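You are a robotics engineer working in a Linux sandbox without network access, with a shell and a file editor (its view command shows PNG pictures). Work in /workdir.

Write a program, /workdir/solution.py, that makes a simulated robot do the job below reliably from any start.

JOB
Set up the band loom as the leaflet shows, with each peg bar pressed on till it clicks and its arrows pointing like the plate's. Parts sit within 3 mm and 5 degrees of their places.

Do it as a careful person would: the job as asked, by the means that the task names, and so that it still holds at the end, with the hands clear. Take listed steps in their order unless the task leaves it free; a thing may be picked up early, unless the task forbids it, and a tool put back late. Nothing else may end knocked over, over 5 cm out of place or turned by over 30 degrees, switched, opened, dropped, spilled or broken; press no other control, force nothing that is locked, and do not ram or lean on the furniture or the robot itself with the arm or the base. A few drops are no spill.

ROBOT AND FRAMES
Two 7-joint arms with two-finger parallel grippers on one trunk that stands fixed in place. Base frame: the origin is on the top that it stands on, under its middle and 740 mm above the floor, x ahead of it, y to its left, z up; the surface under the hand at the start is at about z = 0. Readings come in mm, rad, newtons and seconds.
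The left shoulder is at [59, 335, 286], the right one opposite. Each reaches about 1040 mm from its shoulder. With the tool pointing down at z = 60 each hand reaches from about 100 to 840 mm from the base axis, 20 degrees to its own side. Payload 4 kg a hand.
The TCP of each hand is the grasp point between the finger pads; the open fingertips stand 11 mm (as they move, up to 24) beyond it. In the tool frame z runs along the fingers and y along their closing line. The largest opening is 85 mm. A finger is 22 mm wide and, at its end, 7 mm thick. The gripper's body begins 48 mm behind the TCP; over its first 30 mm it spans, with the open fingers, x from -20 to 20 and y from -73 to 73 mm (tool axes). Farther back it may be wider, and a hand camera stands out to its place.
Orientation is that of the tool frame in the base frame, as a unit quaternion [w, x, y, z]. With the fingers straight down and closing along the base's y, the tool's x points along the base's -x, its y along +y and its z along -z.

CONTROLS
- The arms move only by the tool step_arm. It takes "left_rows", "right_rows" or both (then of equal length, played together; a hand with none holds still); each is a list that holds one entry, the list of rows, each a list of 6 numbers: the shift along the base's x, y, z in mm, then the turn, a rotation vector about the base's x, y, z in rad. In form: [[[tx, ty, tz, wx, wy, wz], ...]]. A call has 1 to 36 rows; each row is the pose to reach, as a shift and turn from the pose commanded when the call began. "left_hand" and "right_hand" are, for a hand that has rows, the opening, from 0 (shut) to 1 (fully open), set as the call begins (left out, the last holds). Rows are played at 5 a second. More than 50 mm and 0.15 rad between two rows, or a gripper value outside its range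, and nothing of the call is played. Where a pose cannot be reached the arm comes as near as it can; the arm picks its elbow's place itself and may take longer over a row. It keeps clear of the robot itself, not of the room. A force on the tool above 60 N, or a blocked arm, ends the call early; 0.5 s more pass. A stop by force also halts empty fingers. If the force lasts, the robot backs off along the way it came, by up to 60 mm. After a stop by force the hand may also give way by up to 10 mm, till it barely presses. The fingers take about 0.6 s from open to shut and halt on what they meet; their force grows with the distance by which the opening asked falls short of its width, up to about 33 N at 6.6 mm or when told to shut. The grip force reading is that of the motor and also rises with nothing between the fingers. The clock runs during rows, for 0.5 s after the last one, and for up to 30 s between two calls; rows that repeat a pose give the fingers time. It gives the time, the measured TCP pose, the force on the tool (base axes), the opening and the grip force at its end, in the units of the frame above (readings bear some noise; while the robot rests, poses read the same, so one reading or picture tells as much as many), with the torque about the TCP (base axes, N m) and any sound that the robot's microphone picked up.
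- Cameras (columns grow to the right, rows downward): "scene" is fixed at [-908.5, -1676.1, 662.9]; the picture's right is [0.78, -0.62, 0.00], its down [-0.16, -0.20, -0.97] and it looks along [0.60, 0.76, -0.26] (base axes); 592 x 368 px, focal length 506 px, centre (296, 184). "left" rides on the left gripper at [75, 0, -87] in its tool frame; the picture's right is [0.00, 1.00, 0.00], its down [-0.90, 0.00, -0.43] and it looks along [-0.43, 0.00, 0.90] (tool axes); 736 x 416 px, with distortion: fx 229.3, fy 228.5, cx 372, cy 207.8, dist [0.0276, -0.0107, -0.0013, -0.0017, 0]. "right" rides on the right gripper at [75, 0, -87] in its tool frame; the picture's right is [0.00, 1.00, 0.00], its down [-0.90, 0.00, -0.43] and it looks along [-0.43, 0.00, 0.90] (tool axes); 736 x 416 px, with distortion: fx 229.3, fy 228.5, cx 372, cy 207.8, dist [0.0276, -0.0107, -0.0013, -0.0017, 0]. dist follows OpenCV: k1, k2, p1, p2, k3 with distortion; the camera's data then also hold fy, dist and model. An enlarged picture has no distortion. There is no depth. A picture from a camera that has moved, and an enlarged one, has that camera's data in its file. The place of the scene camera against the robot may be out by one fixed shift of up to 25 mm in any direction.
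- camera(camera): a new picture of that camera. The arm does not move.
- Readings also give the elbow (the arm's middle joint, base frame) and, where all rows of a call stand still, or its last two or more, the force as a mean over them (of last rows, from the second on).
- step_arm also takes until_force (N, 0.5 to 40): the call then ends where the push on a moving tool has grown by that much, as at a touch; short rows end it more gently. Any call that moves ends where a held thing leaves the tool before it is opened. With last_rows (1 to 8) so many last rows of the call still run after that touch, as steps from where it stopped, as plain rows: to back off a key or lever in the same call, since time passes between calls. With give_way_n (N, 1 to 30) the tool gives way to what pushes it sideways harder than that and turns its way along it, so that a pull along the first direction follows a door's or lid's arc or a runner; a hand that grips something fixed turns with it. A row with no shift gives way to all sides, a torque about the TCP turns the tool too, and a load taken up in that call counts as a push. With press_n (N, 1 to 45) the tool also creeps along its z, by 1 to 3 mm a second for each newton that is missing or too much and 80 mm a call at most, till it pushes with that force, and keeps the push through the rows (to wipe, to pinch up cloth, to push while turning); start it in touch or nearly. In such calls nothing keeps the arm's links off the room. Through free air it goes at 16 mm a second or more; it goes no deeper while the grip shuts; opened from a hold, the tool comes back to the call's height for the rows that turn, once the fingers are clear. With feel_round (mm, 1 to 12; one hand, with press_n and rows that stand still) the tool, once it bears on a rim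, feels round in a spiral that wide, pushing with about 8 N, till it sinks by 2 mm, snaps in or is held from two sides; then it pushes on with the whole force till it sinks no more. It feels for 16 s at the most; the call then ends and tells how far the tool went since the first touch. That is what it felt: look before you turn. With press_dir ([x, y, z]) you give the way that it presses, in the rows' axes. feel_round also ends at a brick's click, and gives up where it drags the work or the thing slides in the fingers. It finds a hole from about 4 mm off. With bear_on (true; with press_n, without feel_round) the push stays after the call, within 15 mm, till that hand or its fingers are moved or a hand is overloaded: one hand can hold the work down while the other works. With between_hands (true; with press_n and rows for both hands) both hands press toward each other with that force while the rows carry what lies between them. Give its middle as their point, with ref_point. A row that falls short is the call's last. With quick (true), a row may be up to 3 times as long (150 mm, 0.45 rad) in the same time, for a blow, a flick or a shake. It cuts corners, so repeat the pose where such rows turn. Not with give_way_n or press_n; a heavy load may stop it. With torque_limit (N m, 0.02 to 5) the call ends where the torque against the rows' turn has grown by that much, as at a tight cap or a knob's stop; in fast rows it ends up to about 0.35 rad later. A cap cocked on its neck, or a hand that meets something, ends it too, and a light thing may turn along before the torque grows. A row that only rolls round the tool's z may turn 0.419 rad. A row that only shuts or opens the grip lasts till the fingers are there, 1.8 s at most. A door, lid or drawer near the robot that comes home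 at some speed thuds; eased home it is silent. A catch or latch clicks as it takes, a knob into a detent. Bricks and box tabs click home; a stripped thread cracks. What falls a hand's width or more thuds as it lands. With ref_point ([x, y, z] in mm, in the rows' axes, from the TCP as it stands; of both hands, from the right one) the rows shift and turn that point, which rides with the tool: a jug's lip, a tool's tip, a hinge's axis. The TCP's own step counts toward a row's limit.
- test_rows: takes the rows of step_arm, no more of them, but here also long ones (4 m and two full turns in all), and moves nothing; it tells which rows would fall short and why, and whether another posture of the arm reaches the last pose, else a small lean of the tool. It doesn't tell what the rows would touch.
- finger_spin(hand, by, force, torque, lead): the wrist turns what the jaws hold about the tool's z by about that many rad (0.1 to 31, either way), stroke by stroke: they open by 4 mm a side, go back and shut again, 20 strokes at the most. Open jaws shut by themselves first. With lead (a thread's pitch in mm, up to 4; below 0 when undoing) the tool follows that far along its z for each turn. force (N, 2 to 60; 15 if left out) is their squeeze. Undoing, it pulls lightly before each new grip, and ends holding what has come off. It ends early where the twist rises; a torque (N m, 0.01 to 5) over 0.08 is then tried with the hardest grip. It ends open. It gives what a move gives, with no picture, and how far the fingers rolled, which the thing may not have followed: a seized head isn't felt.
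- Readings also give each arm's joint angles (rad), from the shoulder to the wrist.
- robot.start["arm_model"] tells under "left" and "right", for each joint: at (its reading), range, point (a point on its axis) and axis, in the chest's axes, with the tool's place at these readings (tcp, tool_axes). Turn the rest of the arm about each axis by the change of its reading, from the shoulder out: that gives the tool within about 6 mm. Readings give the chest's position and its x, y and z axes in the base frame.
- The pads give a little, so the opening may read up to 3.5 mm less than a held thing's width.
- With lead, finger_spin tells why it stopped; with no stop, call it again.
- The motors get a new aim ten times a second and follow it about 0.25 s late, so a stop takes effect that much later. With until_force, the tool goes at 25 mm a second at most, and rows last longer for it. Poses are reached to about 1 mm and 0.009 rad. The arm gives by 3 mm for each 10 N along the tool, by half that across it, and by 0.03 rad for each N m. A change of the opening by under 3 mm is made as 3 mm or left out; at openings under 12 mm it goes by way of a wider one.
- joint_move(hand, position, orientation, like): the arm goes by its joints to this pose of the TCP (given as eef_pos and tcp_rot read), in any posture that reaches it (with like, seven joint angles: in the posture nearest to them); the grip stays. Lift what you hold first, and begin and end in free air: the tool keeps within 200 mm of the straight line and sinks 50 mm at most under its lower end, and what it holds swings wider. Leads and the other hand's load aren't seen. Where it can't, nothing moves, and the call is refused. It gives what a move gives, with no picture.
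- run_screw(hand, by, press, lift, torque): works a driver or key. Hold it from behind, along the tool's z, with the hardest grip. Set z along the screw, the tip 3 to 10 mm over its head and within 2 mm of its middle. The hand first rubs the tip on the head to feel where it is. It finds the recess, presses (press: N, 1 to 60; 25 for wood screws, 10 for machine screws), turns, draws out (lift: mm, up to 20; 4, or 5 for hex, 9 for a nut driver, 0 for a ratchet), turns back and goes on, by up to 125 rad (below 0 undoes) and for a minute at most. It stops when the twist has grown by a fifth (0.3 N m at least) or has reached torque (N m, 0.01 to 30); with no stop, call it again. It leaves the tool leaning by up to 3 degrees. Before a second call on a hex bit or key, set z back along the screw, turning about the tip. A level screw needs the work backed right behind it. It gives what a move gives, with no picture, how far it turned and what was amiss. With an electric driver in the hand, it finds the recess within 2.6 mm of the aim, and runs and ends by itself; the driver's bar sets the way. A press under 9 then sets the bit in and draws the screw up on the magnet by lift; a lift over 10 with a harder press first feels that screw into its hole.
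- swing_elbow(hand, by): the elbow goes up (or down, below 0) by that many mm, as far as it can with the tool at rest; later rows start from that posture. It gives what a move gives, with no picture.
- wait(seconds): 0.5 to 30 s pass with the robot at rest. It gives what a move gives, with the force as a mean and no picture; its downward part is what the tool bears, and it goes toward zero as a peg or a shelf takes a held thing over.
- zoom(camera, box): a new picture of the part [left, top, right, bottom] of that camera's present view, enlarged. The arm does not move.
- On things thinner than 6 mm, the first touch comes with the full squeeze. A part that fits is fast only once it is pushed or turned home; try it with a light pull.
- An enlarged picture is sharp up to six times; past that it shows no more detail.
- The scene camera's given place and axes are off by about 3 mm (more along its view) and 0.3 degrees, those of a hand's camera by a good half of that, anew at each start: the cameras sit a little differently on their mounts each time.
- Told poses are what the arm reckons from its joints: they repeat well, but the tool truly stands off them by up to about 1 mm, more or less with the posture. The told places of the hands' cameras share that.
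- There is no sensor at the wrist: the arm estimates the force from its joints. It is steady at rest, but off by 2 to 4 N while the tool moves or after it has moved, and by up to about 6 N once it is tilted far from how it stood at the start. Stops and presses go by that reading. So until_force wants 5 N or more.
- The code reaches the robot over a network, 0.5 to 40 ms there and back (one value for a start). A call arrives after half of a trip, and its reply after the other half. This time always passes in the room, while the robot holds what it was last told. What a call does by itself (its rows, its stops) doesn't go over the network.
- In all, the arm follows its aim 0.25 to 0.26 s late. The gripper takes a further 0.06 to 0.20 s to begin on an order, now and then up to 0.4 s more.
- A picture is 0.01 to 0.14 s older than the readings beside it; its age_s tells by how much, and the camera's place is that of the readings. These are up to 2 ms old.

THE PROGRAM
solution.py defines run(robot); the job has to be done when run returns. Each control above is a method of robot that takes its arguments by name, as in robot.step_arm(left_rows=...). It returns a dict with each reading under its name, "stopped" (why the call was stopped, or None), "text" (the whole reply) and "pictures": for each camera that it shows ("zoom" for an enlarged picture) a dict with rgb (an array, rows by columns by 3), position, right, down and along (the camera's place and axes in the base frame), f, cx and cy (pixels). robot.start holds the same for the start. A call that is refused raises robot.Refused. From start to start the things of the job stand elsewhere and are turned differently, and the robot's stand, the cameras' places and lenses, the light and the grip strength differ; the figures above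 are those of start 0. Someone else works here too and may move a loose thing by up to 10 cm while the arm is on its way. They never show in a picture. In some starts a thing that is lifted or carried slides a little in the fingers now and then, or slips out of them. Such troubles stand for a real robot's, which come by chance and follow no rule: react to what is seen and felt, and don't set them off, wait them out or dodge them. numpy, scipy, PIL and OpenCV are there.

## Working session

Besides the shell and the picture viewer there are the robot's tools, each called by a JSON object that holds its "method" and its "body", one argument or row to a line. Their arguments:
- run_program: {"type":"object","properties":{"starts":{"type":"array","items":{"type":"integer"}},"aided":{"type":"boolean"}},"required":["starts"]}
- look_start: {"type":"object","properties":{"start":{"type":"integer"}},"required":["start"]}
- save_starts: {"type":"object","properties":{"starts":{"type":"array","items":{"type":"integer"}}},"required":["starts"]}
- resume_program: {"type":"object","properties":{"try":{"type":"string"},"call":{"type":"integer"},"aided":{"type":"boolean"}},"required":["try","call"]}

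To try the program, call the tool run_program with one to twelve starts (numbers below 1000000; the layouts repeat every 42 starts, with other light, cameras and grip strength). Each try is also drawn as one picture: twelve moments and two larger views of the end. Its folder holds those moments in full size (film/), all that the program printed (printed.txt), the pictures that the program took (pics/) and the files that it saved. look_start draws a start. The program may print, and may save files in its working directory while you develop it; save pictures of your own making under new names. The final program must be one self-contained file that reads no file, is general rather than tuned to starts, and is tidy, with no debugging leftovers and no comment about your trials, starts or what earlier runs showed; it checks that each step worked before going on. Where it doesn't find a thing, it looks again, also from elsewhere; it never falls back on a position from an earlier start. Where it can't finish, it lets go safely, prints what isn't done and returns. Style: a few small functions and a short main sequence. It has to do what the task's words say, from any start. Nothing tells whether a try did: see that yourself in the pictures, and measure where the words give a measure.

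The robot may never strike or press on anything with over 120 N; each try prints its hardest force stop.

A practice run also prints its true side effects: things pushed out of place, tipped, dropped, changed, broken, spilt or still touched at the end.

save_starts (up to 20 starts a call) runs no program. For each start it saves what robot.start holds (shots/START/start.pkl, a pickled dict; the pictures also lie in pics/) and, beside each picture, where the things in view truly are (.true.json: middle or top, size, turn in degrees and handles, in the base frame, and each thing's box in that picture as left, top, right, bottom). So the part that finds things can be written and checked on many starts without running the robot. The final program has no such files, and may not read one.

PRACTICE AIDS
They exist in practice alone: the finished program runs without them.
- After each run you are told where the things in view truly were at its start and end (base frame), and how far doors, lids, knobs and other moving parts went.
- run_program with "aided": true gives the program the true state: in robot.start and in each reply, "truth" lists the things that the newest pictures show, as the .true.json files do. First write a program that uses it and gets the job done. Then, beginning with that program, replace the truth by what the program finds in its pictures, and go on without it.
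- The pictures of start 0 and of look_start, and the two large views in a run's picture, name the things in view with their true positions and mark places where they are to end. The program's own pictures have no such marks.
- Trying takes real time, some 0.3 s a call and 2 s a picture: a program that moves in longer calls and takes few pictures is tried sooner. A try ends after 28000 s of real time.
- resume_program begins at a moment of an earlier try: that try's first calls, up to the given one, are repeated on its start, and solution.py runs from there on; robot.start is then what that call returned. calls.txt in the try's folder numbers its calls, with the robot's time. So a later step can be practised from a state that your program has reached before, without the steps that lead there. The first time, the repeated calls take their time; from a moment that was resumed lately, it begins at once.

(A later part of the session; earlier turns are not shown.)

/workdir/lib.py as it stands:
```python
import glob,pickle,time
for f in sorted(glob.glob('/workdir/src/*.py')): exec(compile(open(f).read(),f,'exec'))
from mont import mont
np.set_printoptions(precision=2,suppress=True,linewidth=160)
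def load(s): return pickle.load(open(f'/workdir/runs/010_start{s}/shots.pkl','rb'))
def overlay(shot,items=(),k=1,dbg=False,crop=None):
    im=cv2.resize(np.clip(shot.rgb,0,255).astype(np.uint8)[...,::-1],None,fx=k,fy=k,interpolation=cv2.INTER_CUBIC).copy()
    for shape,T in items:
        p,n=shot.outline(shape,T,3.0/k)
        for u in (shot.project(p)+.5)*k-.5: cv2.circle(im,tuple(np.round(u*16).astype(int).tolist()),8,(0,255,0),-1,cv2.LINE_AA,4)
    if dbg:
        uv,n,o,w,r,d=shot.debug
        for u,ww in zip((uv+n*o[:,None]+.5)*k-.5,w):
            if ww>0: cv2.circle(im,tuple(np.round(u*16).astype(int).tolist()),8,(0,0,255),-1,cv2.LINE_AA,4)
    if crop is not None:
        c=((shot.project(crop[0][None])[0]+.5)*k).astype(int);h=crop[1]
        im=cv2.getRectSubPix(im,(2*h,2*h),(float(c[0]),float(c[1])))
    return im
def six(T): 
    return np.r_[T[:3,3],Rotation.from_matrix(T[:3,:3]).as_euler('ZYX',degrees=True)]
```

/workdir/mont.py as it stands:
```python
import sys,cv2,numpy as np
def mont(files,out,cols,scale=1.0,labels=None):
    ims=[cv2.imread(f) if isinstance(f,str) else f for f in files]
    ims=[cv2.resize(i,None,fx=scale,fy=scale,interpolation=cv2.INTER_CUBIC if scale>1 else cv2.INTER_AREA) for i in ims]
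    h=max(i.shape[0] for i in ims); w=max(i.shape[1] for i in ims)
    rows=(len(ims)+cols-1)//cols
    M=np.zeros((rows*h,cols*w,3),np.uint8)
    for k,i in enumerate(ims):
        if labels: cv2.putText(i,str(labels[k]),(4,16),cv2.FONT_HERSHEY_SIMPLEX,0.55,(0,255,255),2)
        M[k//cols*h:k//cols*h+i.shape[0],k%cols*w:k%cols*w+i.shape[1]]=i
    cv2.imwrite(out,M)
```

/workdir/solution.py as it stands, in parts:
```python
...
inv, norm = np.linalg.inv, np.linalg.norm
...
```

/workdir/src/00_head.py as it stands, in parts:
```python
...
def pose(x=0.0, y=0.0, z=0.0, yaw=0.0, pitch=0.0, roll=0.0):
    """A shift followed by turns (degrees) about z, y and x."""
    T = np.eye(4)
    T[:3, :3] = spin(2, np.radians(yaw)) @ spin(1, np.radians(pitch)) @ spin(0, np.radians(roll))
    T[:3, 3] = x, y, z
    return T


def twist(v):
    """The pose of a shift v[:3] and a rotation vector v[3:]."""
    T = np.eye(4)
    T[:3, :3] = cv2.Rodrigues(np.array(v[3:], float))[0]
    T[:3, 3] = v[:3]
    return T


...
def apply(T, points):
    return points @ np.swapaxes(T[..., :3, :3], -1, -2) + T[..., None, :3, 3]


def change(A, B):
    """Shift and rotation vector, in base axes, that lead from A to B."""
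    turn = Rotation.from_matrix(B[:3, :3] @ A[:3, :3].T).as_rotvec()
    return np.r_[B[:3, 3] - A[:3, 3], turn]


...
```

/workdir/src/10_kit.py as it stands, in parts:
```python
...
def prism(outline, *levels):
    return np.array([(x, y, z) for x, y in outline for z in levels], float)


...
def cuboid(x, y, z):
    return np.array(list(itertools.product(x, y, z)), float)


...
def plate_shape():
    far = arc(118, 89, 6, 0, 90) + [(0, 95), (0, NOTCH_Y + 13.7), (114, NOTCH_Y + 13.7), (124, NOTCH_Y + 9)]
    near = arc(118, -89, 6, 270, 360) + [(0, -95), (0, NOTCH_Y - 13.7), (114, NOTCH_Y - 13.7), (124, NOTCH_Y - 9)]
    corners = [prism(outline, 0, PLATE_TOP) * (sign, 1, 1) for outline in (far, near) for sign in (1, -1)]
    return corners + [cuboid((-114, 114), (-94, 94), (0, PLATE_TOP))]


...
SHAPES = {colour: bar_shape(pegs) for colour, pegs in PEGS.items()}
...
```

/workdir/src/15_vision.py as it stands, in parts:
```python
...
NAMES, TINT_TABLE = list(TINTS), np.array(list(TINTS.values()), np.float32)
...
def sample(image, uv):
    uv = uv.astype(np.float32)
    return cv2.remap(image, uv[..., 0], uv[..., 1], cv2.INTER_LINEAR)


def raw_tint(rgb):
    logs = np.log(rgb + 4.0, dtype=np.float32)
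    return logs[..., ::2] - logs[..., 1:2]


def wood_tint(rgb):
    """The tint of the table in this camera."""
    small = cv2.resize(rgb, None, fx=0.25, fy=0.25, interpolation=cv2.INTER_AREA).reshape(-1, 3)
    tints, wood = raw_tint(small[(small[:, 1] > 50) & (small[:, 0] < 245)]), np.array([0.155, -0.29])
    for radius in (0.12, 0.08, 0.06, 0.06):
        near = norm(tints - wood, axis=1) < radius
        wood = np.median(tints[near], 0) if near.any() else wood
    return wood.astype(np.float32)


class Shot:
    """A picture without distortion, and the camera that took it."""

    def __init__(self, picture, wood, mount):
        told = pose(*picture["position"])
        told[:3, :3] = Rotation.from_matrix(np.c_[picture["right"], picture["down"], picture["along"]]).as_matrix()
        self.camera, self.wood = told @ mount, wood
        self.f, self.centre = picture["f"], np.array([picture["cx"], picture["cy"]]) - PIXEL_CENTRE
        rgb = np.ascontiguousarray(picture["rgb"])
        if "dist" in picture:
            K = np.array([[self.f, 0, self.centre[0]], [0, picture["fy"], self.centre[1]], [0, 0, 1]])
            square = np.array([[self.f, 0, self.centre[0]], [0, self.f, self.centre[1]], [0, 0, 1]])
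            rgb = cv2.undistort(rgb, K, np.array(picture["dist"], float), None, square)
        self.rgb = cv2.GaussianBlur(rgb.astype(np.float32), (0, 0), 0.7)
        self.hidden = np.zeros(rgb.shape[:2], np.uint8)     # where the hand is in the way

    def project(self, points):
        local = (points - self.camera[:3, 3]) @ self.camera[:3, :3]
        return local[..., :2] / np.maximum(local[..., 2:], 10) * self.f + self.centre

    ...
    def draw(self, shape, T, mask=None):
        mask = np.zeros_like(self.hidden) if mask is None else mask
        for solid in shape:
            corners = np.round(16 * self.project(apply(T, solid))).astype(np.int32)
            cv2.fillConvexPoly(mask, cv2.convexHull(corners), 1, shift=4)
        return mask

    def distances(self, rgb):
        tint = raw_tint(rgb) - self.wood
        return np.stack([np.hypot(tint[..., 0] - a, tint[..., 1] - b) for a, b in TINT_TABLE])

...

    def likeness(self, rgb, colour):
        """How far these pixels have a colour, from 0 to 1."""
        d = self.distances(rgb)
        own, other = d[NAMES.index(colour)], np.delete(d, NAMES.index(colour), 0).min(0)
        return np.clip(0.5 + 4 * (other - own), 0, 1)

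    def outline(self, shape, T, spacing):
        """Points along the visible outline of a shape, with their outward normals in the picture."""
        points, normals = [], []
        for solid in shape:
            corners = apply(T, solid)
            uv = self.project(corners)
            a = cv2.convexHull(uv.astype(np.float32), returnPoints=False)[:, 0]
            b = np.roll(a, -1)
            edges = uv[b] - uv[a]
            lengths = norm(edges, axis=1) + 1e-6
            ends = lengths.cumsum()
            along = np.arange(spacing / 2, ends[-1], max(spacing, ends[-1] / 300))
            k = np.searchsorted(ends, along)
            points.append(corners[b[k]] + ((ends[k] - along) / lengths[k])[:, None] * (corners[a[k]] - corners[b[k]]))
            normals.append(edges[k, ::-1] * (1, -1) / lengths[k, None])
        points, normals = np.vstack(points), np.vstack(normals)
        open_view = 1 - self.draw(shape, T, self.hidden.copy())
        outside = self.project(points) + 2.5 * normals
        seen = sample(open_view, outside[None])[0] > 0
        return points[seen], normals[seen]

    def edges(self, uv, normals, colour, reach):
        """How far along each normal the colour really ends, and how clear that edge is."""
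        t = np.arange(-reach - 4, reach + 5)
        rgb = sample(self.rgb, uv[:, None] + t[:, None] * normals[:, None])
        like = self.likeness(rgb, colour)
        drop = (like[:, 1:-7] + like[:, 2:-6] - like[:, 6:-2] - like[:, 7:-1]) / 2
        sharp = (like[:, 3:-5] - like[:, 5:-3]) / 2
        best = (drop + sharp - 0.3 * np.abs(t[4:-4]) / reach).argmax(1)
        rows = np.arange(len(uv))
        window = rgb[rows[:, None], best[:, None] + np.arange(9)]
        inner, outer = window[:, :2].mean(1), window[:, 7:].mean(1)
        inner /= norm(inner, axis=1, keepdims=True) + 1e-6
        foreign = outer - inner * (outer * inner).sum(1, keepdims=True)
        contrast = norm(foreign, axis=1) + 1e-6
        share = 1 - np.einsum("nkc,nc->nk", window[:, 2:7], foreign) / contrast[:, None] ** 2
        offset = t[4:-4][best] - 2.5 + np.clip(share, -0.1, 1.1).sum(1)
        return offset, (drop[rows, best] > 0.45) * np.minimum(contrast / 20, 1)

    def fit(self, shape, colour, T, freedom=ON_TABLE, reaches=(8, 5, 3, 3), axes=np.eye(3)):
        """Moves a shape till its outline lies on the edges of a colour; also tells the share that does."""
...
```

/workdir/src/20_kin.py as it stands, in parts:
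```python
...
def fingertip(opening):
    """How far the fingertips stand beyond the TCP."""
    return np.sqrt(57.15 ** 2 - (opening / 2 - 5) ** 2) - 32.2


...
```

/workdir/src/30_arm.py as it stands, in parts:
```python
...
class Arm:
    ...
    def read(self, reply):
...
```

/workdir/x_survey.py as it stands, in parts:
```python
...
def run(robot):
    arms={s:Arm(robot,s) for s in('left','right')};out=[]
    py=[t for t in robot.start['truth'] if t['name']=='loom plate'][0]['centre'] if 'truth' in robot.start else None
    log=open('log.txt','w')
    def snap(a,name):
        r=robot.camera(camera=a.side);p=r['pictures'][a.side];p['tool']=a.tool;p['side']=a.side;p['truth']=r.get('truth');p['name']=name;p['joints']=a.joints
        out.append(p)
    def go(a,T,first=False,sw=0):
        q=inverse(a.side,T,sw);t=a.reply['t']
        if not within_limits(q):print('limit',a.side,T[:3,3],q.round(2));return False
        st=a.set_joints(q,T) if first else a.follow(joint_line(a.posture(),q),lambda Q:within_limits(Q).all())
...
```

View /workdir/v/a.png

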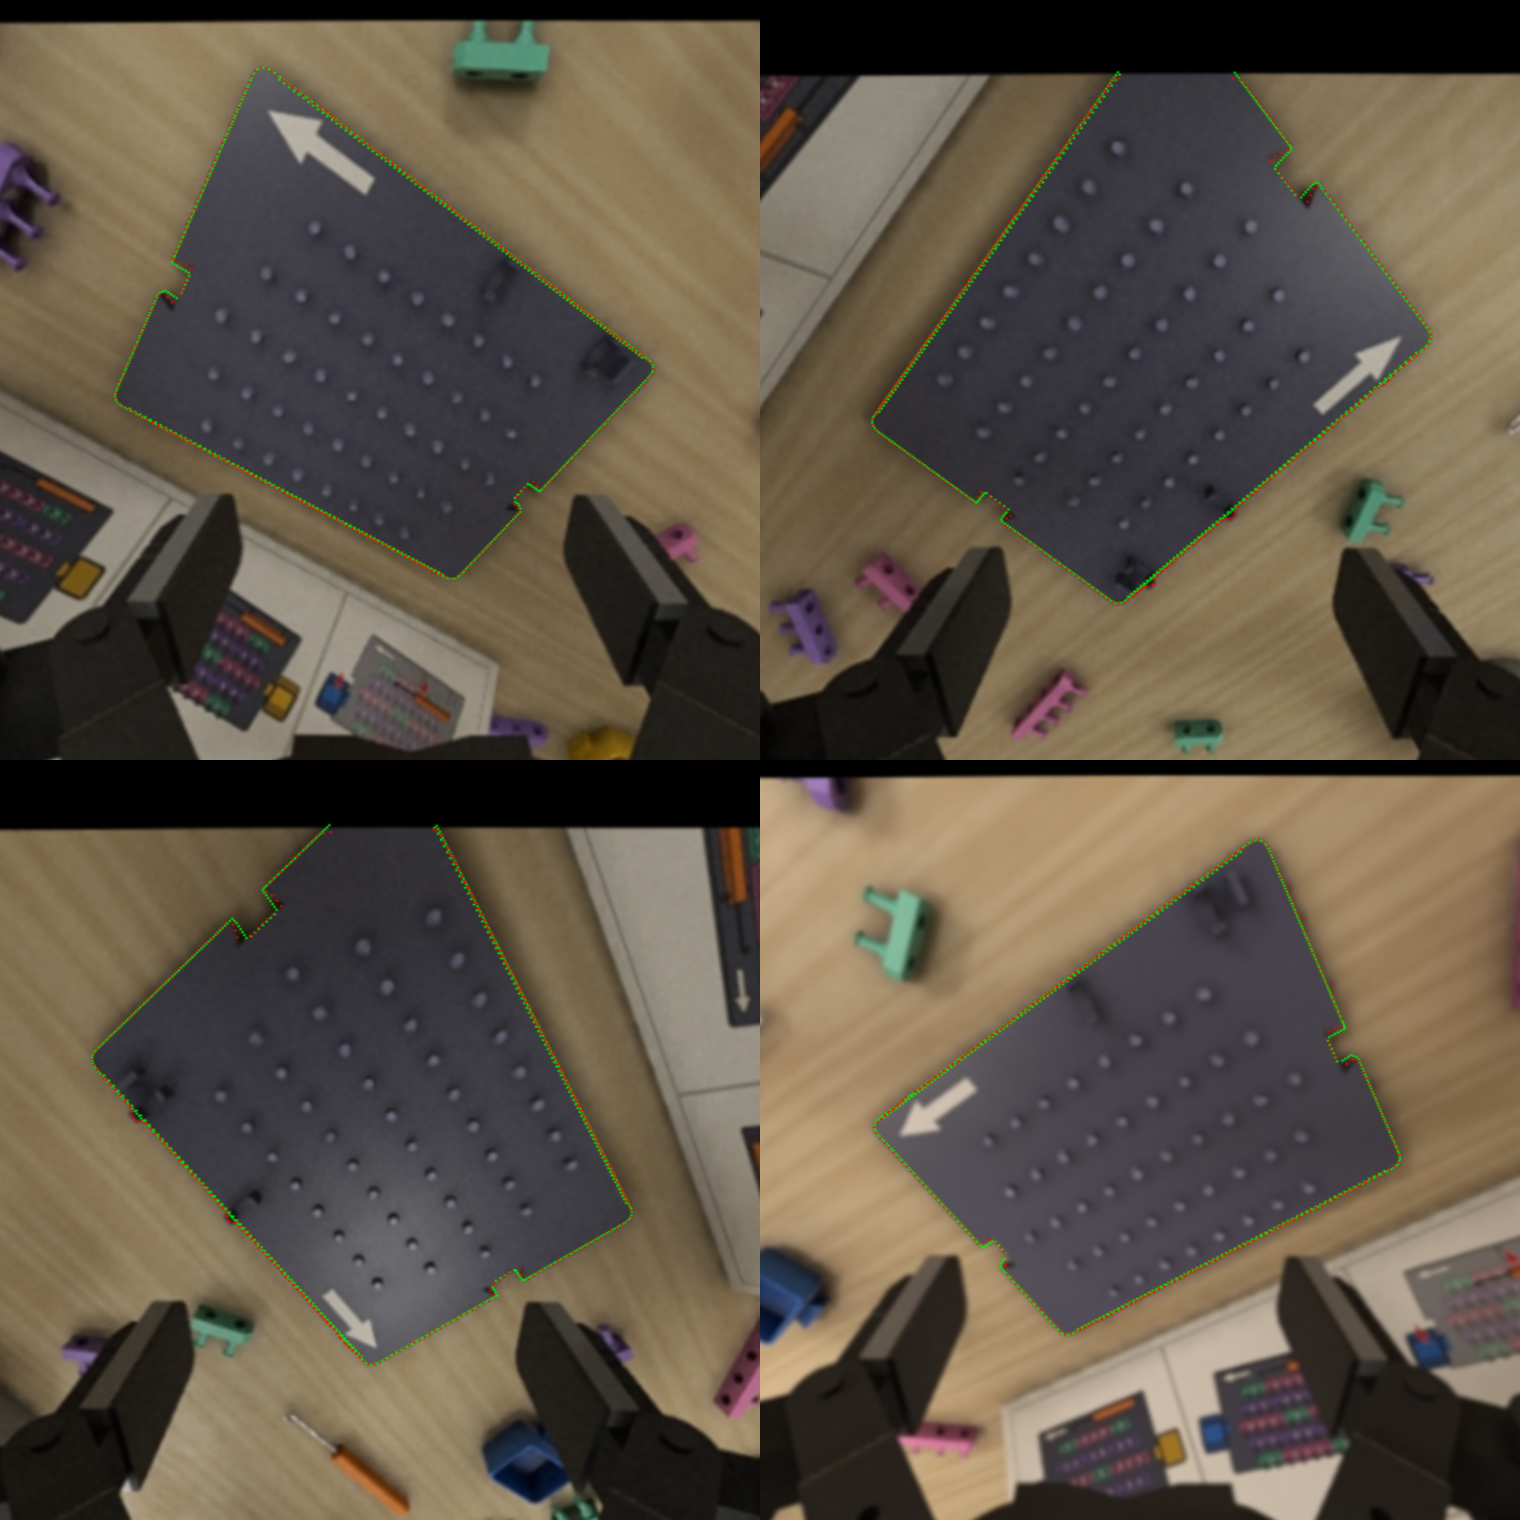

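```bash
cd /workdir && cat > t.py <<'E'
from lib import *
ims=[]
for s in (5,8,12,17,20,21):
    S=load(s);W={}
    for p in S:
        w=wood_tint(p['rgb'])
        if p['name']!='c':continue
        t=[t for t in p['truth'] if t['name']=='loom plate'][0]
        sh=Shot(p,w,np.eye(4));T0=pose(*t['centre'][:2],yaw=t['yaw'])
        m=cv2.erode(sh.draw(SHAPES['plate'],T0),np.ones((15,15)))>0
        ti=(raw_tint(sh.rgb)-w)[m]
        if p['side'] not in W:
            print(s,p['side'],'wood',w,'plate',np.median(ti,0),ti.std(0),np.percentile(ti[:,1],[2,10,90]),np.median(sh.rgb[m],0))
            if s in(20,21):ims.append(p['rgb'][...,::-1].copy())
        W[p['side']]=w
mont(ims,'v/a.png',2)
# edge profiles per channel
for s,i in((5,3),(5,7),(8,3)):
    p=[p for p in load(s)][i]
    t=[t for t in p['truth'] if t['name']=='loom plate'][0]
    sh=Shot(p,wood_tint(p['rgb']),np.eye(4));T0=pose(*t['centre'][:2],yaw=t['yaw'])
    T,q=sh.fit(SHAPES['plate'],'plate',T0,FREE,(8,5,3,3,3))
    P,n=sh.outline(SHAPES['plate'],T,3.);L=apply(inv(T),P);uv=sh.project(P)
    o,w=sh.edges(uv,n,'plate',3)
    for nm,k in(('+x',L[:,0]>123.9),('-x',L[:,0]<-123.9),('+y',L[:,1]>94.9),('-y',L[:,1]<-94.9)):
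        k&=w>0;t=np.arange(-5,6);pr=sample(sh.rgb,uv[k,None]+t[:,None]*n[k,None]).mean(0)
        a=(pr-pr[1])/(pr[-2]-pr[1])
        print(s,i,nm,'z %.0f'%L[k,2].mean(),'off %.2f'%np.median(o[k]),'rgb edge',np.array([np.interp(.5,a[3:8,c],t[3:8]) for c in range(3)]),pr[:,1].round())
E
python3 t.py
```

```text
5 left wood [ 0.14 -0.29] plate [-0.11  0.42] [0.01 0.03] [0.3  0.39 0.44] [59.58 58.01 66.52]
5 right wood [ 0.17 -0.29] plate [-0.1   0.39] [0.01 0.03] [0.31 0.37 0.41] [71.15 66.39 75.04]
8 left wood [ 0.15 -0.29] plate [-0.11  0.41] [0.01 0.03] [0.25 0.38 0.43] [73.86 70.89 80.78]
8 right wood [ 0.11 -0.25] plate [-0.1   0.38] [0.01 0.03] [0.3  0.35 0.41] [77.98 77.34 89.06]
12 left wood [ 0.2  -0.33] plate [-0.1   0.42] [0.01 0.03] [0.26 0.39 0.44] [75.53 68.74 76.51]
17 left wood [ 0.16 -0.27] plate [-0.11  0.42] [0.01 0.02] [0.39 0.4  0.43] [76.02 71.57 83.8 ]
20 left wood [ 0.18 -0.31] plate [-0.11  0.41] [0.01 0.03] [0.26 0.39 0.43] [66.19 61.25 68.81]
20 right wood [ 0.13 -0.26] plate [-0.1   0.38] [0.02 0.03] [0.31 0.35 0.4 ] [68.46 66.48 75.84]
21 left wood [ 0.15 -0.35] plate [-0.11  0.41] [0.01 0.02] [0.36 0.38 0.43] [77.91 74.24 79.49]
21 right wood [ 0.18 -0.31] plate [-0.09  0.37] [0.01 0.02] [0.31 0.34 0.39] [82.31 75.16 80.69]
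5 3 +x z 8 off 0.32 rgb edge [0.59 0.62 0.87] [ 68.  68.  68.  68.  70.  79.  92. 101. 104. 106. 109.]
5 3 -x z 8 off 0.27 rgb edge [0.67 0.7  0.98] [52. 53. 53. 53. 55. 62. 75. 84. 87. 90. 92.]
5 3 +y z 8 off 0.03 rgb edge [0.54 0.6  2.  ] [55. 55. 55. 55. 57. 66. 77. 84. 87. 90. 94.]
5 3 -y z 8 off -0.07 rgb edge [0.43 0.46 1.  ] [ 61.  61.  61.  62.  65.  76.  87.  93.  97. 101. 105.]
5 7 +x z 8 off 0.15 rgb edge [0.64 0.68 0.8 ] [ 81.  80.  80.  81.  86.  98. 115. 129. 135. 138. 141.]
5 7 -x z 8 off 0.10 rgb edge [ 1.41  1.72 -2.  ] [63. 64. 64. 64. 65. 69. 74. 80. 87. 93. 99.]
5 7 +y z 8 off 0.02 rgb edge [0.64 0.7  1.76] [ 68.  68.  69.  70.  73.  82.  94. 103. 108. 113. 117.]
5 7 -y z 8 off -0.09 rgb edge [0.66 0.78 2.  ] [ 75.  75.  76.  77.  81.  89.  99. 107. 113. 118. 123.]
8 3 +x z 8 off 0.19 rgb edge [0.6  0.64 0.83] [ 82.  82.  82.  82.  84.  95. 112. 123. 127. 129. 132.]
8 3 -x z 8 off 0.17 rgb edge [0.52 0.55 0.68] [ 64.  64.  64.  64.  66.  78.  95. 106. 109. 111. 113.]
8 3 +y z 8 off 0.07 rgb edge [0.52 0.58 0.88] [ 68.  68.  69.  69.  71.  83. 101. 110. 114. 118. 124.]
8 3 -y z 8 off -0.04 rgb edge [0.4  0.46 0.83] [ 77.  77.  78.  78.  82.  95. 112. 120. 124. 128. 132.]
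```

View /workdir/v/a.png

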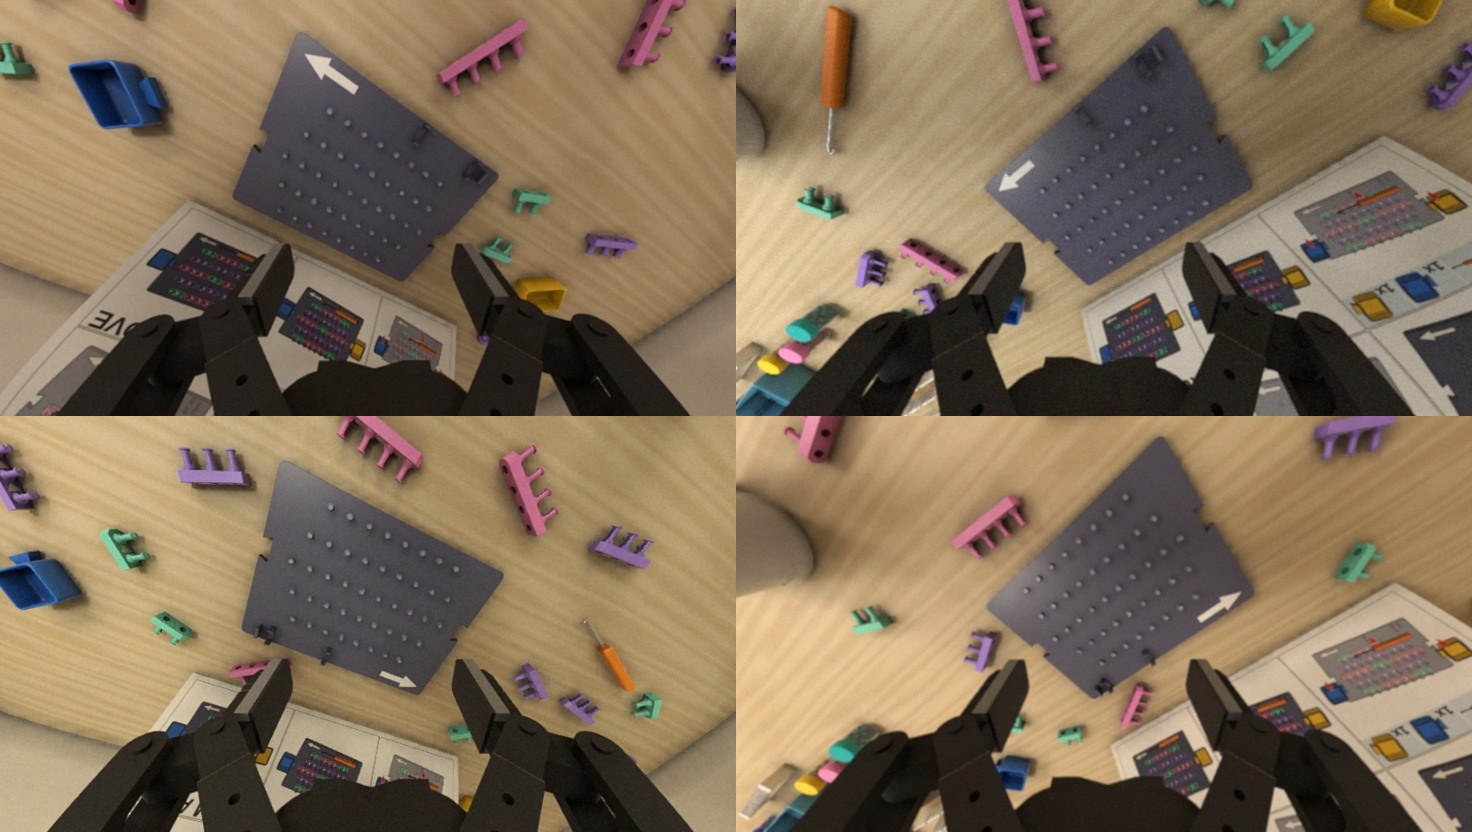

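```bash
cd /workdir && cat > t.py <<'E'
from lib import *
for s in (5,20,21):
    for side in('left','right'):
        print(s,side,[tuple(wood_tint(p['rgb']).round(2).tolist()) for p in load(s) if p['side']==side])
p=load(8)[3]
y=cv2.cvtColor(p['rgb'],cv2.COLOR_RGB2YCrCb).astype(float)
for c in range(3):
    d=np.abs(np.diff(y[...,c],axis=1)).mean(0)[:728].reshape(-1,8).mean(0);print(c,d)
t=[t for t in p['truth'] if t['name']=='loom plate'][0]
sh=Shot(p,wood_tint(p['rgb']),np.eye(4));T0=pose(*t['centre'][:2],yaw=t['yaw'])
T,q=sh.fit(SHAPES['plate'],'plate',T0,FREE,(8,5,3,3,3))
print(sh.debug[4][:90])
ims=[]
for q in(load(8)[3],pickle.load(open('runs/008_start5/bar0.pkl','rb'))):
  y=cv2.cvtColor(q['rgb'],cv2.COLOR_RGB2YCrCb)
  x0,y0=(230,30) if 'dist' in q else (400,60)
  ims+=[cv2.resize(cv2.cvtColor(cv2.normalize(y[y0:y0+60,x0:x0+80,c],None,0,255,cv2.NORM_MINMAX),cv2.COLOR_GRAY2BGR),None,fx=6,fy=6,interpolation=0) for c in range(3)]
mont(ims,'v/a.png',3)
E
python3 t.py
```

```text
5 left [(0.15000000596046448, -0.28999999165534973), (0.14000000059604645, -0.28999999165534973), (0.14000000059604645, -0.28999999165534973), (0.12999999523162842, -0.27000001072883606), (0.12999999523162842, -0.28999999165534973)]
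5 right [(0.1599999964237213, -0.2800000011920929), (0.1599999964237213, -0.2800000011920929), (0.17000000178813934, -0.28999999165534973), (0.17000000178813934, -0.28999999165534973), (0.1599999964237213, -0.27000001072883606)]
20 left [(0.12999999523162842, -0.18000000715255737), (0.1899999976158142, -0.3100000023841858), (0.18000000715255737, -0.3100000023841858), (0.17000000178813934, -0.28999999165534973), (0.18000000715255737, -0.3100000023841858)]
20 right [(0.11999999731779099, -0.25), (0.12999999523162842, -0.25999999046325684), (0.12999999523162842, -0.25999999046325684), (0.12999999523162842, -0.2800000011920929), (0.12999999523162842, -0.25999999046325684)]
21 left [(0.09000000357627869, -0.2199999988079071), (0.1599999964237213, -0.36000001430511475), (0.15000000596046448, -0.3499999940395355), (0.1599999964237213, -0.3499999940395355), (0.15000000596046448, -0.3499999940395355)]
21 right [(0.17000000178813934, -0.28999999165534973), (0.18000000715255737, -0.3100000023841858), (0.18000000715255737, -0.3100000023841858), (0.1899999976158142, -0.33000001311302185), (0.1899999976158142, -0.33000001311302185)]
0 [3.07 3.03 3.07 3.13 3.1  3.16 3.11 3.07]
1 [0.44 0.44 0.44 0.44 0.44 0.44 0.45 0.45]
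2 [0.53 0.53 0.52 0.52 0.52 0.53 0.53 0.53]
[-0.25 -0.19 -0.2  -0.23 -0.23 -0.22 -0.26 -0.22 -0.19 -0.22 -0.26 -0.2  -0.2  -0.23 -0.26 -0.23 -0.22 -0.23 -0.25 -0.21 -0.27 -0.2  -0.25 -0.25 -0.23 -0.23
 -0.24 -0.22 -0.22 -0.28 -0.29 -0.28 -0.31 -0.36 -0.27 -0.23 -0.29 -0.19 -0.12 -0.12 -0.17 -0.16 -0.16 -0.17 -0.1  -0.19 -0.18 -0.16 -0.16 -0.14 -0.14 -0.21
 -0.16 -0.04  0.41 -2.23 -2.52 -3.19 -0.78 -0.11 -0.23 -0.12 -0.03 -0.19 -0.24 -0.22 -0.18 -0.21 -0.21 -0.25 -0.22 -0.24 -0.26 -0.3  -0.2  -0.14 -0.04 -0.12
 -0.1  -0.07 -0.12 -0.14 -0.15 -0.07 -0.16 -0.18 -0.13 -0.15 -0.16 -0.12]
```

View /workdir/v/a.png

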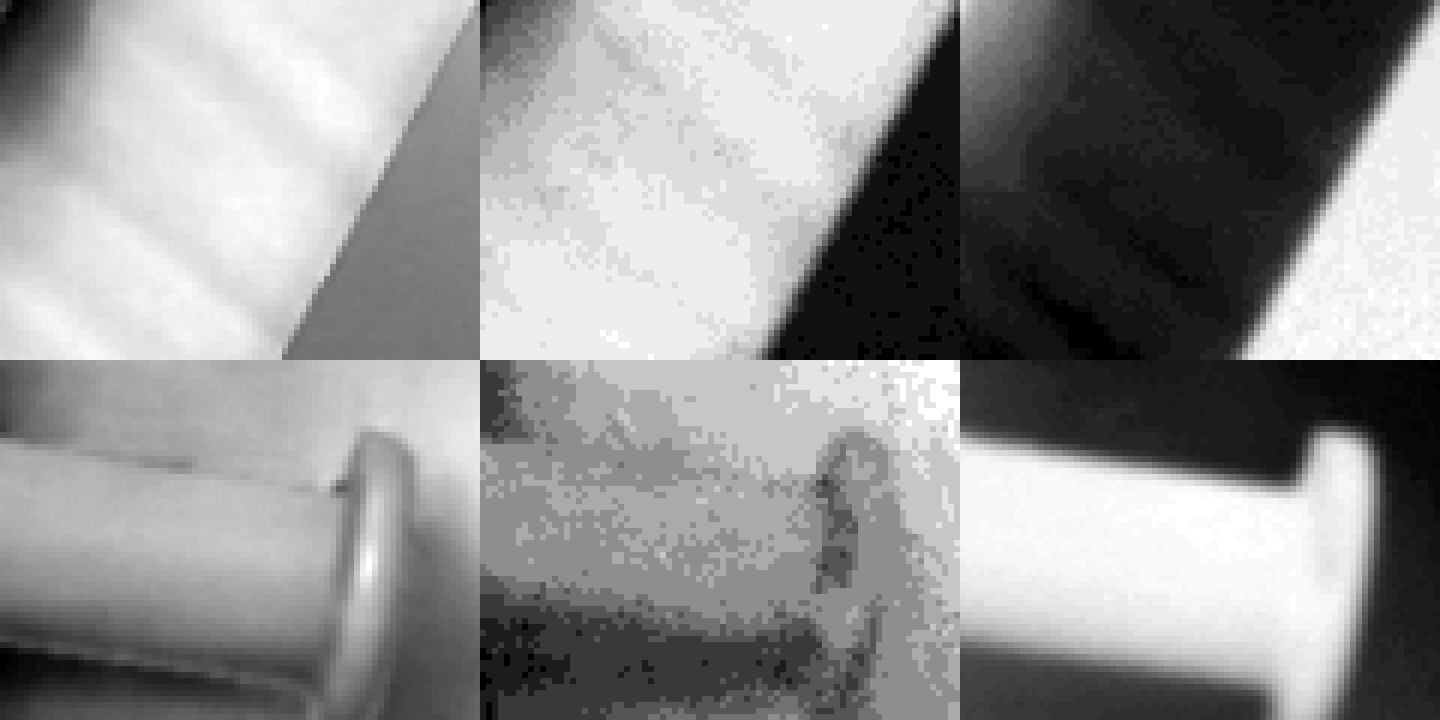

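```bash
cd /workdir && python3 - <<'E'
import re
s=open('src/15_vision.py').read()
a=s.index('def wood_tint');b=s.index('class Shot')
s=s[:a]+'''def wood_tint(rgb):
    """The tint of the table in a camera that looks down at it."""
    pixels = rgb[:200:3, 150:-150:3].reshape(-1, 3)
    tints = raw_tint(pixels[(pixels[:, 1] > 50) & (pixels[:, 0] < 250)])
    tints = tints[(np.abs(tints - (0.155, -0.32)) < (0.1, 0.12)).all(1)]
    wood = np.percentile(tints, 35, axis=0)
    for _ in range(3):
        wood = np.median(tints[norm(tints - wood, axis=1) < 0.06], 0)
    return wood.astype(np.float32)


'''+s[b:]
s=s.replace("self.rgb = cv2.GaussianBlur(rgb.astype(np.float32), (0, 0), 0.7)","self.rgb = rgb.astype(np.float32)")
a=s.index('    def outline');b=s.index('    def edges')
s=s[:a]+'''    def outline(self, shape, T, spacing):
        """Points along the visible outline of a shape, with their outward normals in the picture."""
        points, normals, hulls = [], [], []
        for solid in shape:
            corners = apply(T, solid)
            uv = self.project(corners)
            a = cv2.convexHull(uv.astype(np.float32), returnPoints=False)[:, 0]
            b = np.roll(a, -1)
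            lengths = norm(uv[b] - uv[a], axis=1) + 1e-6
            outward = (uv[b] - uv[a])[:, ::-1] * (1, -1) / lengths[:, None]
            ends = lengths.cumsum()
            along = np.arange(spacing / 2, ends[-1], max(spacing, ends[-1] / 300))
            k = np.searchsorted(ends, along)
            points.append(corners[b[k]] + ((ends[k] - along) / lengths[k])[:, None] * (corners[a[k]] - corners[b[k]]))
            normals.append(outward[k])
            hulls.append((outward.T, (outward * uv[a]).sum(1)))
        points, normals = np.vstack(points), np.vstack(normals)
        outside = self.project(points) + np.array([0.1, 3])[:, None, None] * normals
        seen = sample(1 - self.hidden, outside).all(0)
        for outward, limit in hulls:
            seen &= (outside @ outward > limit).any(2).all(0)
        return points[seen], normals[seen]

'''+s[b:]
open('src/15_vision.py','w').write(s)
s=open('src/10_kit.py').read()
s=s.replace("(-94, 94)","(-10, 35)")
open('src/10_kit.py','w').write(s)
E
cat >> lib.py <<'E'
from scipy.optimize import least_squares
def handeye(S,side,shape=None,show=False):
    """multi-view reference: returns mount (camera frame), plate pose, residuals"""
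    P=[p for p in S if p['side']==side];w=wood_tint(P[0]['rgb']);V=[]
    for p in P:
        t=[t for t in p['truth'] if t['name']=='loom plate']
        if not t:continue
        sh=Shot(p,w,np.eye(4));T0=pose(*t[0]['centre'][:2],yaw=t[0]['yaw'])
        T,q=sh.fit(shape or SHAPES['plate'],'plate',T0,(20,20,20,.3,.3,.3),(8,5,3,3,3))
        if p['name']=='c':V.append((sh.camera,inv(sh.camera)@T,T0,q,sh.debug))
    if not V:return None
    def res(x):
        X=twist(x[:6]);Pl=pose(x[6],x[7],0,yaw=x[8])@np.eye(4)
        Pl=V[0][2]@Pl
        return np.r_[np.concatenate([change(Pl,c@X@m)*(1,1,1,150,150,150) for c,m,*_ in V]),x[:3]/10,x[3:6]*60]
    r=least_squares(res,np.zeros(9))
    return twist(r.x[:6]),V[0][2]@pose(r.x[6],r.x[7],0,yaw=r.x[8]),r,V,w
E
cat > t.py <<'E'
from lib import *
for s in (5,8,12,17,20,21):
    S=load(s)
    for side in('left','right'):
        h=handeye(S,side)
        if not h:continue
        X,Pl,r,V,w=h
        print(s,side,w,'X',r.x[:3],np.degrees(r.x[3:6]),'plate',r.x[6:],'res',np.abs(r.fun[:18]).reshape(3,6).max(0),'q',np.array([v[3] for v in V]),'rms %.2f dil %.2f'%(np.mean([np.median(np.abs(v[4][4]))*1.48 for v in V]),np.mean([v[4][5] for v in V])))
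E
python3 t.py
```

```text
5 left [ 0.14 -0.29] X [-2.24  0.87  3.57] [-0.06 -0.21 -0.07] plate [-0.04  0.7  -0.1 ] res [0.23 0.21 0.51 0.15 0.15 0.15] q [0.96 0.92 0.93] rms 0.12 dil -0.22
5 right [ 0.17 -0.28] X [-0.62 -1.01 -1.45] [ 0.01 -0.08 -0.04] plate [ 0.35  0.3  -0.17] res [0.5  0.65 0.6  0.05 0.13 0.22] q [0.95 0.92 0.92] rms 0.08 dil -0.21
8 left [ 0.14 -0.27] X [-0.82  0.07  0.4 ] [0.13 0.09 0.04] plate [0.58 0.21 0.03] res [0.14 0.14 0.2  0.43 0.33 0.05] q [0.96 0.92 0.93] rms 0.08 dil -0.25
8 right [ 0.11 -0.26] X [-0.99  0.    0.37] [0.16 0.09 0.05] plate [0.3  0.64 0.1 ] res [0.08 0.05 0.12 0.28 0.41 0.09] q [0.95 0.92 0.92] rms 0.13 dil -0.22
12 left [ 0.19 -0.3 ] X [-1.22 -1.07  0.79] [-0.04  0.16  0.1 ] plate [0.6  0.11 0.61] res [0.06 0.04 0.32 0.42 0.25 0.1 ] q [0.95 0.89 0.91] rms 0.10 dil -0.12
17 left [ 0.15 -0.23] X [ 1.34 -1.43  1.68] [0.05 0.09 0.02] plate [-0.98 -0.25 -0.07] res [0.13 0.1  0.41 0.12 0.4  0.08] q [0.92 0.91 0.95] rms 0.12 dil -0.19
20 left [ 0.19 -0.32] X [-0.72 -1.05 -0.64] [0.03 0.05 0.04] plate [ 0.09 -0.23 -0.16] res [0.21 0.2  0.08 0.26 0.24 0.18] q [0.95 0.93 0.93] rms 0.11 dil -0.19
20 right [ 0.13 -0.26] X [ 1.7  -0.47 -0.96] [ 0.07 -0.   -0.03] plate [-0.62 -0.32 -0.29] res [0.15 0.16 0.35 0.27 0.36 0.61] q [0.95 0.91 0.92] rms 0.13 dil -0.17
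21 left [ 0.15 -0.35] X [ 0.17 -0.24  1.1 ] [ 0.03 -0.21 -0.1 ] plate [-0.15 -1.32 -0.16] res [0.05 0.08 0.3  0.56 0.21 0.07] q [0.92 0.92 0.94] rms 0.11 dil -0.17
21 right [ 0.18 -0.31] X [ 0.08 -1.84 -0.82] [-0.36  0.08  0.02] plate [-0.17 -0.35 -0.07] res [0.21 0.28 0.09 0.59 0.21 0.08] q [0.93 0.93 0.91] rms 0.17 dil -0.21
```

```bash
cd /workdir && cat > t.py <<'E'
from lib import *
ims=[]
# nominal camera in tool
C=[]
for s in range(0,44):
    st=pickle.load(open(f'shots/{s}/start.pkl','rb'))
    for side in('left','right'):
        w,x,y,z=st[side+'_tcp_rot'];T=pose(*st[side+'_eef_pos']);T[:3,:3]=Rotation.from_quat([x,y,z,w]).as_matrix()
        C.append(np.r_[six(inv(T)@Shot(st['pictures'][side],0,np.eye(4)).camera),st[side+'_grip_width'],st['pictures'][side]['f'],st['pictures'][side]['cx']])
C=np.array(C);print(C.mean(0),C.std(0))
NOM=pose(*C.mean(0)[:6])
def fingers(o=85.2):
    tip=fingertip(o)
    return [cuboid((-11,11),(s*o/2,s*(o/2+7)),(tip-37.5,tip)) for s in(1,-1)]
for s,side in((5,'left'),(8,'left'),(20,'right')):
    S=load(s);X,Pl,r,V,w=handeye(S,side)
    p=[p for p in S if p['side']==side][1]
    sh=Shot(p,w,np.eye(4));tool=sh.camera@inv(NOM);sh=Shot(p,w,X)
    sh.rgb=255*(sh.rgb/255)**.6
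    for k in(1,-1): ims.append(overlay(sh,[(fingers(),tool)],6,crop=(apply(tool,np.array([[0,k*45,0.]]))[0],250)))
mont(ims,'v/a.png',2)
E
python3 t.py
```

```text
[ 75.1   -0.09 -87.58  90.    -0.01 -25.48  85.19 229.3  372.  ] [0.46 0.45 0.3  0.06 0.05 0.06 0.08 0.   0.  ]
```

View /workdir/v/a.png

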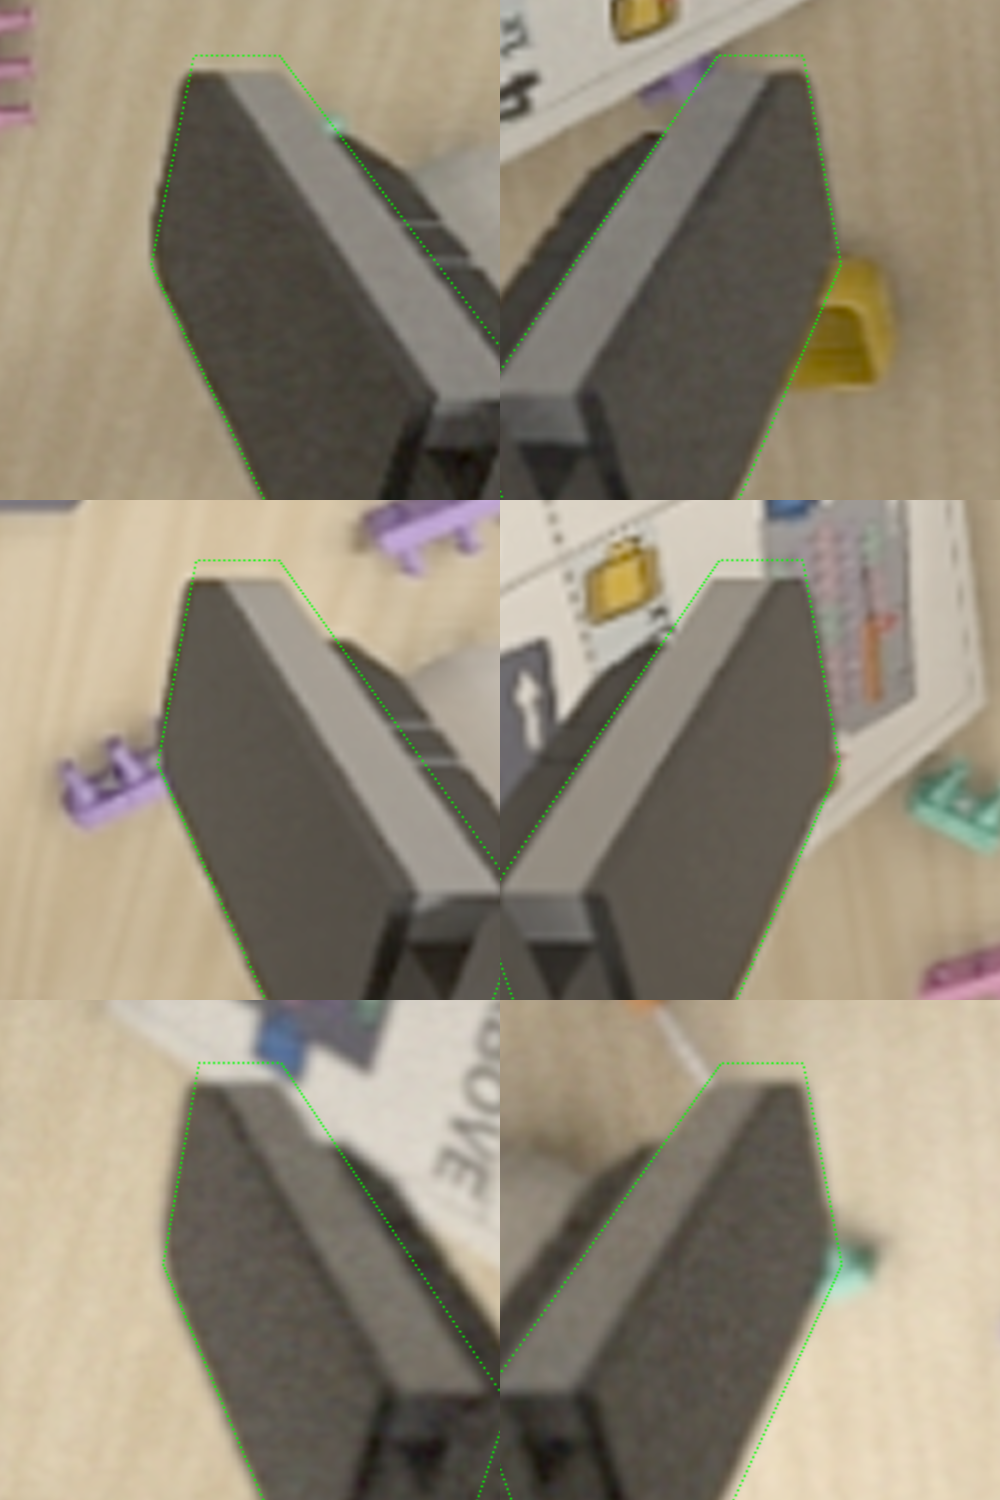

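```bash
cd /workdir && python3 - <<'E'
s=open('src/15_vision.py').read()
a=s.index('    def likeness');b=s.index('    def outline')
s=s[:a]+'''    def likeness(self, rgb, colour):
        """How far the pixels of some lines have a colour, from 0 to 1."""
        if colour == "dark":
            grey = rgb.mean(2)
            low, high = grey.min(1, keepdims=True), grey.max(1, keepdims=True)
            return (high - grey) / np.maximum(high - low, high / 2 + 1)
        d = self.distances(rgb)
        own, other = d[NAMES.index(colour)], np.delete(d, NAMES.index(colour), 0).min(0)
        return np.clip(0.5 + 4 * (other - own), 0, 1)

'''+s[b:]
a=s.index('        inner /= norm');b=s.index('        offset = t[4:-4]')
s=s[:a]+'''        foreign = outer - inner
        if colour != "dark":        # leave out what shading alone could make of the inner colour
            foreign -= inner * ((foreign * inner).sum(1) / ((inner ** 2).sum(1) + 1e-6))[:, None]
        contrast = norm(foreign, axis=1) + 1e-6
        share = 1 - np.einsum("nkc,nc->nk", window[:, 2:7] - inner[:, None], foreign) / contrast[:, None] ** 2
'''+s[b:]
open('src/15_vision.py','w').write(s)
E
cat > t.py <<'E'
from lib import *
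NOM=pose(75.1,-.09,-87.58,90,0,-25.48)
H={}
for s in (5,8,12,17,20,21):
    S=load(s)
    for side in('left','right'):
        h=handeye(S,side)
        if h:H[s,side]=h[0],h[4],[p for p in S if p['side']==side]
def test(g,show=False):
    tip,hx,y=g
    sh_=[prism([(-hx,s*y),(hx,s*y),(hx,s*(y+1)),(-hx,s*(y+1))],tip-30,tip) for s in(1,-1)]
    out=[]
    for k,(X,w,P) in H.items():
        o=[]
        for p in P:
            sh=Shot(p,w,np.eye(4));tool=sh.camera@inv(NOM);sh=Shot(p,w,X)
            sh.draw([cuboid((8,14),(s*(y+1),s*(y+30)),(tip-60,tip-3)) for s in(1,-1)]+[cuboid((-15,15),(s*(y-3),s*(y+30)),(tip-60,tip-29)) for s in(1,-1)],tool,sh.hidden)
            T,q=sh.fit(sh_,'dark',tool,(5,5,5,1e-4,1e-4,1e-4),(6,4,3,3),tool[:3,:3])
            o.append(np.r_[(inv(tool)@T)[:3,3],q,np.median(np.abs(sh.debug[4]))*1.48,sh.debug[5],len(sh.debug[4])])
        o=np.array(o);out.append(np.median(o,0))
        if show:print(k,np.median(o,0),o[:,:3].std(0))
    if show:cv2.imwrite('v/a.png',overlay(sh,[(sh_,T)],4,True,(tool[:3,3],460))[250:750])
    out=np.array(out);print(g,out.mean(0),out.std(0)[:3])
test((9,11,42.6),True)
for g in((9,10,42.6),(10,10,42.6),(11,9,42.6),(9,11,42.2),(8,11,42.6)):test(g)
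E
python3 t.py
```

```text
(5, 'left') [-0.15 -0.24  3.22  0.83  0.21 -0.3  60.  ] [0.05 0.04 0.05]
(5, 'right') [ 0.27 -0.22  2.35  0.88  0.23  0.01 55.  ] [0.03 0.02 0.03]
(8, 'left') [-0.14 -0.17  2.83  0.86  0.18 -0.04 58.  ] [0.08 0.01 0.2 ]
(8, 'right') [-0.28 -0.08  4.33  0.87  0.22 -0.2  60.  ] [0.06 0.02 0.09]
(12, 'left') [ 0.43  0.03  1.61  0.88  0.21 -0.   56.  ] [0.06 0.01 0.11]
(17, 'left') [ 0.41 -0.32  1.92  0.86  0.17 -0.   57.  ] [0.15 0.01 0.13]
(20, 'left') [ 0.38 -0.13  2.12  0.88  0.16  0.   57.  ] [0.16 0.01 0.11]
(20, 'right') [-0.   -0.47  2.79  0.83  0.2  -0.28 58.  ] [0.06 0.06 0.22]
(21, 'left') [-0.04 -0.11  2.12  0.86  0.21 -0.02 56.  ] [0.06 0.02 0.11]
(21, 'right') [ 0.75  0.03  1.78  0.86  0.23 -0.05 56.  ] [0.12 0.02 0.06]
(9, 11, 42.6) [ 0.16 -0.17  2.51  0.86  0.2  -0.09 57.3 ] [0.32 0.15 0.78]
(9, 10, 42.6) [-0.55 -0.17  2.18  0.92  0.19  0.16 54.6 ] [0.28 0.14 0.66]
(10, 10, 42.6) [-0.65 -0.17  1.31  0.91  0.19  0.07 52.65] [0.24 0.14 0.6 ]
(11, 9, 42.6) [-1.67 -0.17  0.44  0.93  0.17  0.03 48.05] [0.26 0.14 0.67]
(9, 11, 42.2) [ 1.02 -0.17  1.54  0.84  0.21 -0.04 57.1 ] [0.29 0.14 0.73]
(8, 11, 42.6) [ 0.08 -0.17  3.58  0.85  0.22 -0.15 59.9 ] [0.2  0.15 0.63]
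```

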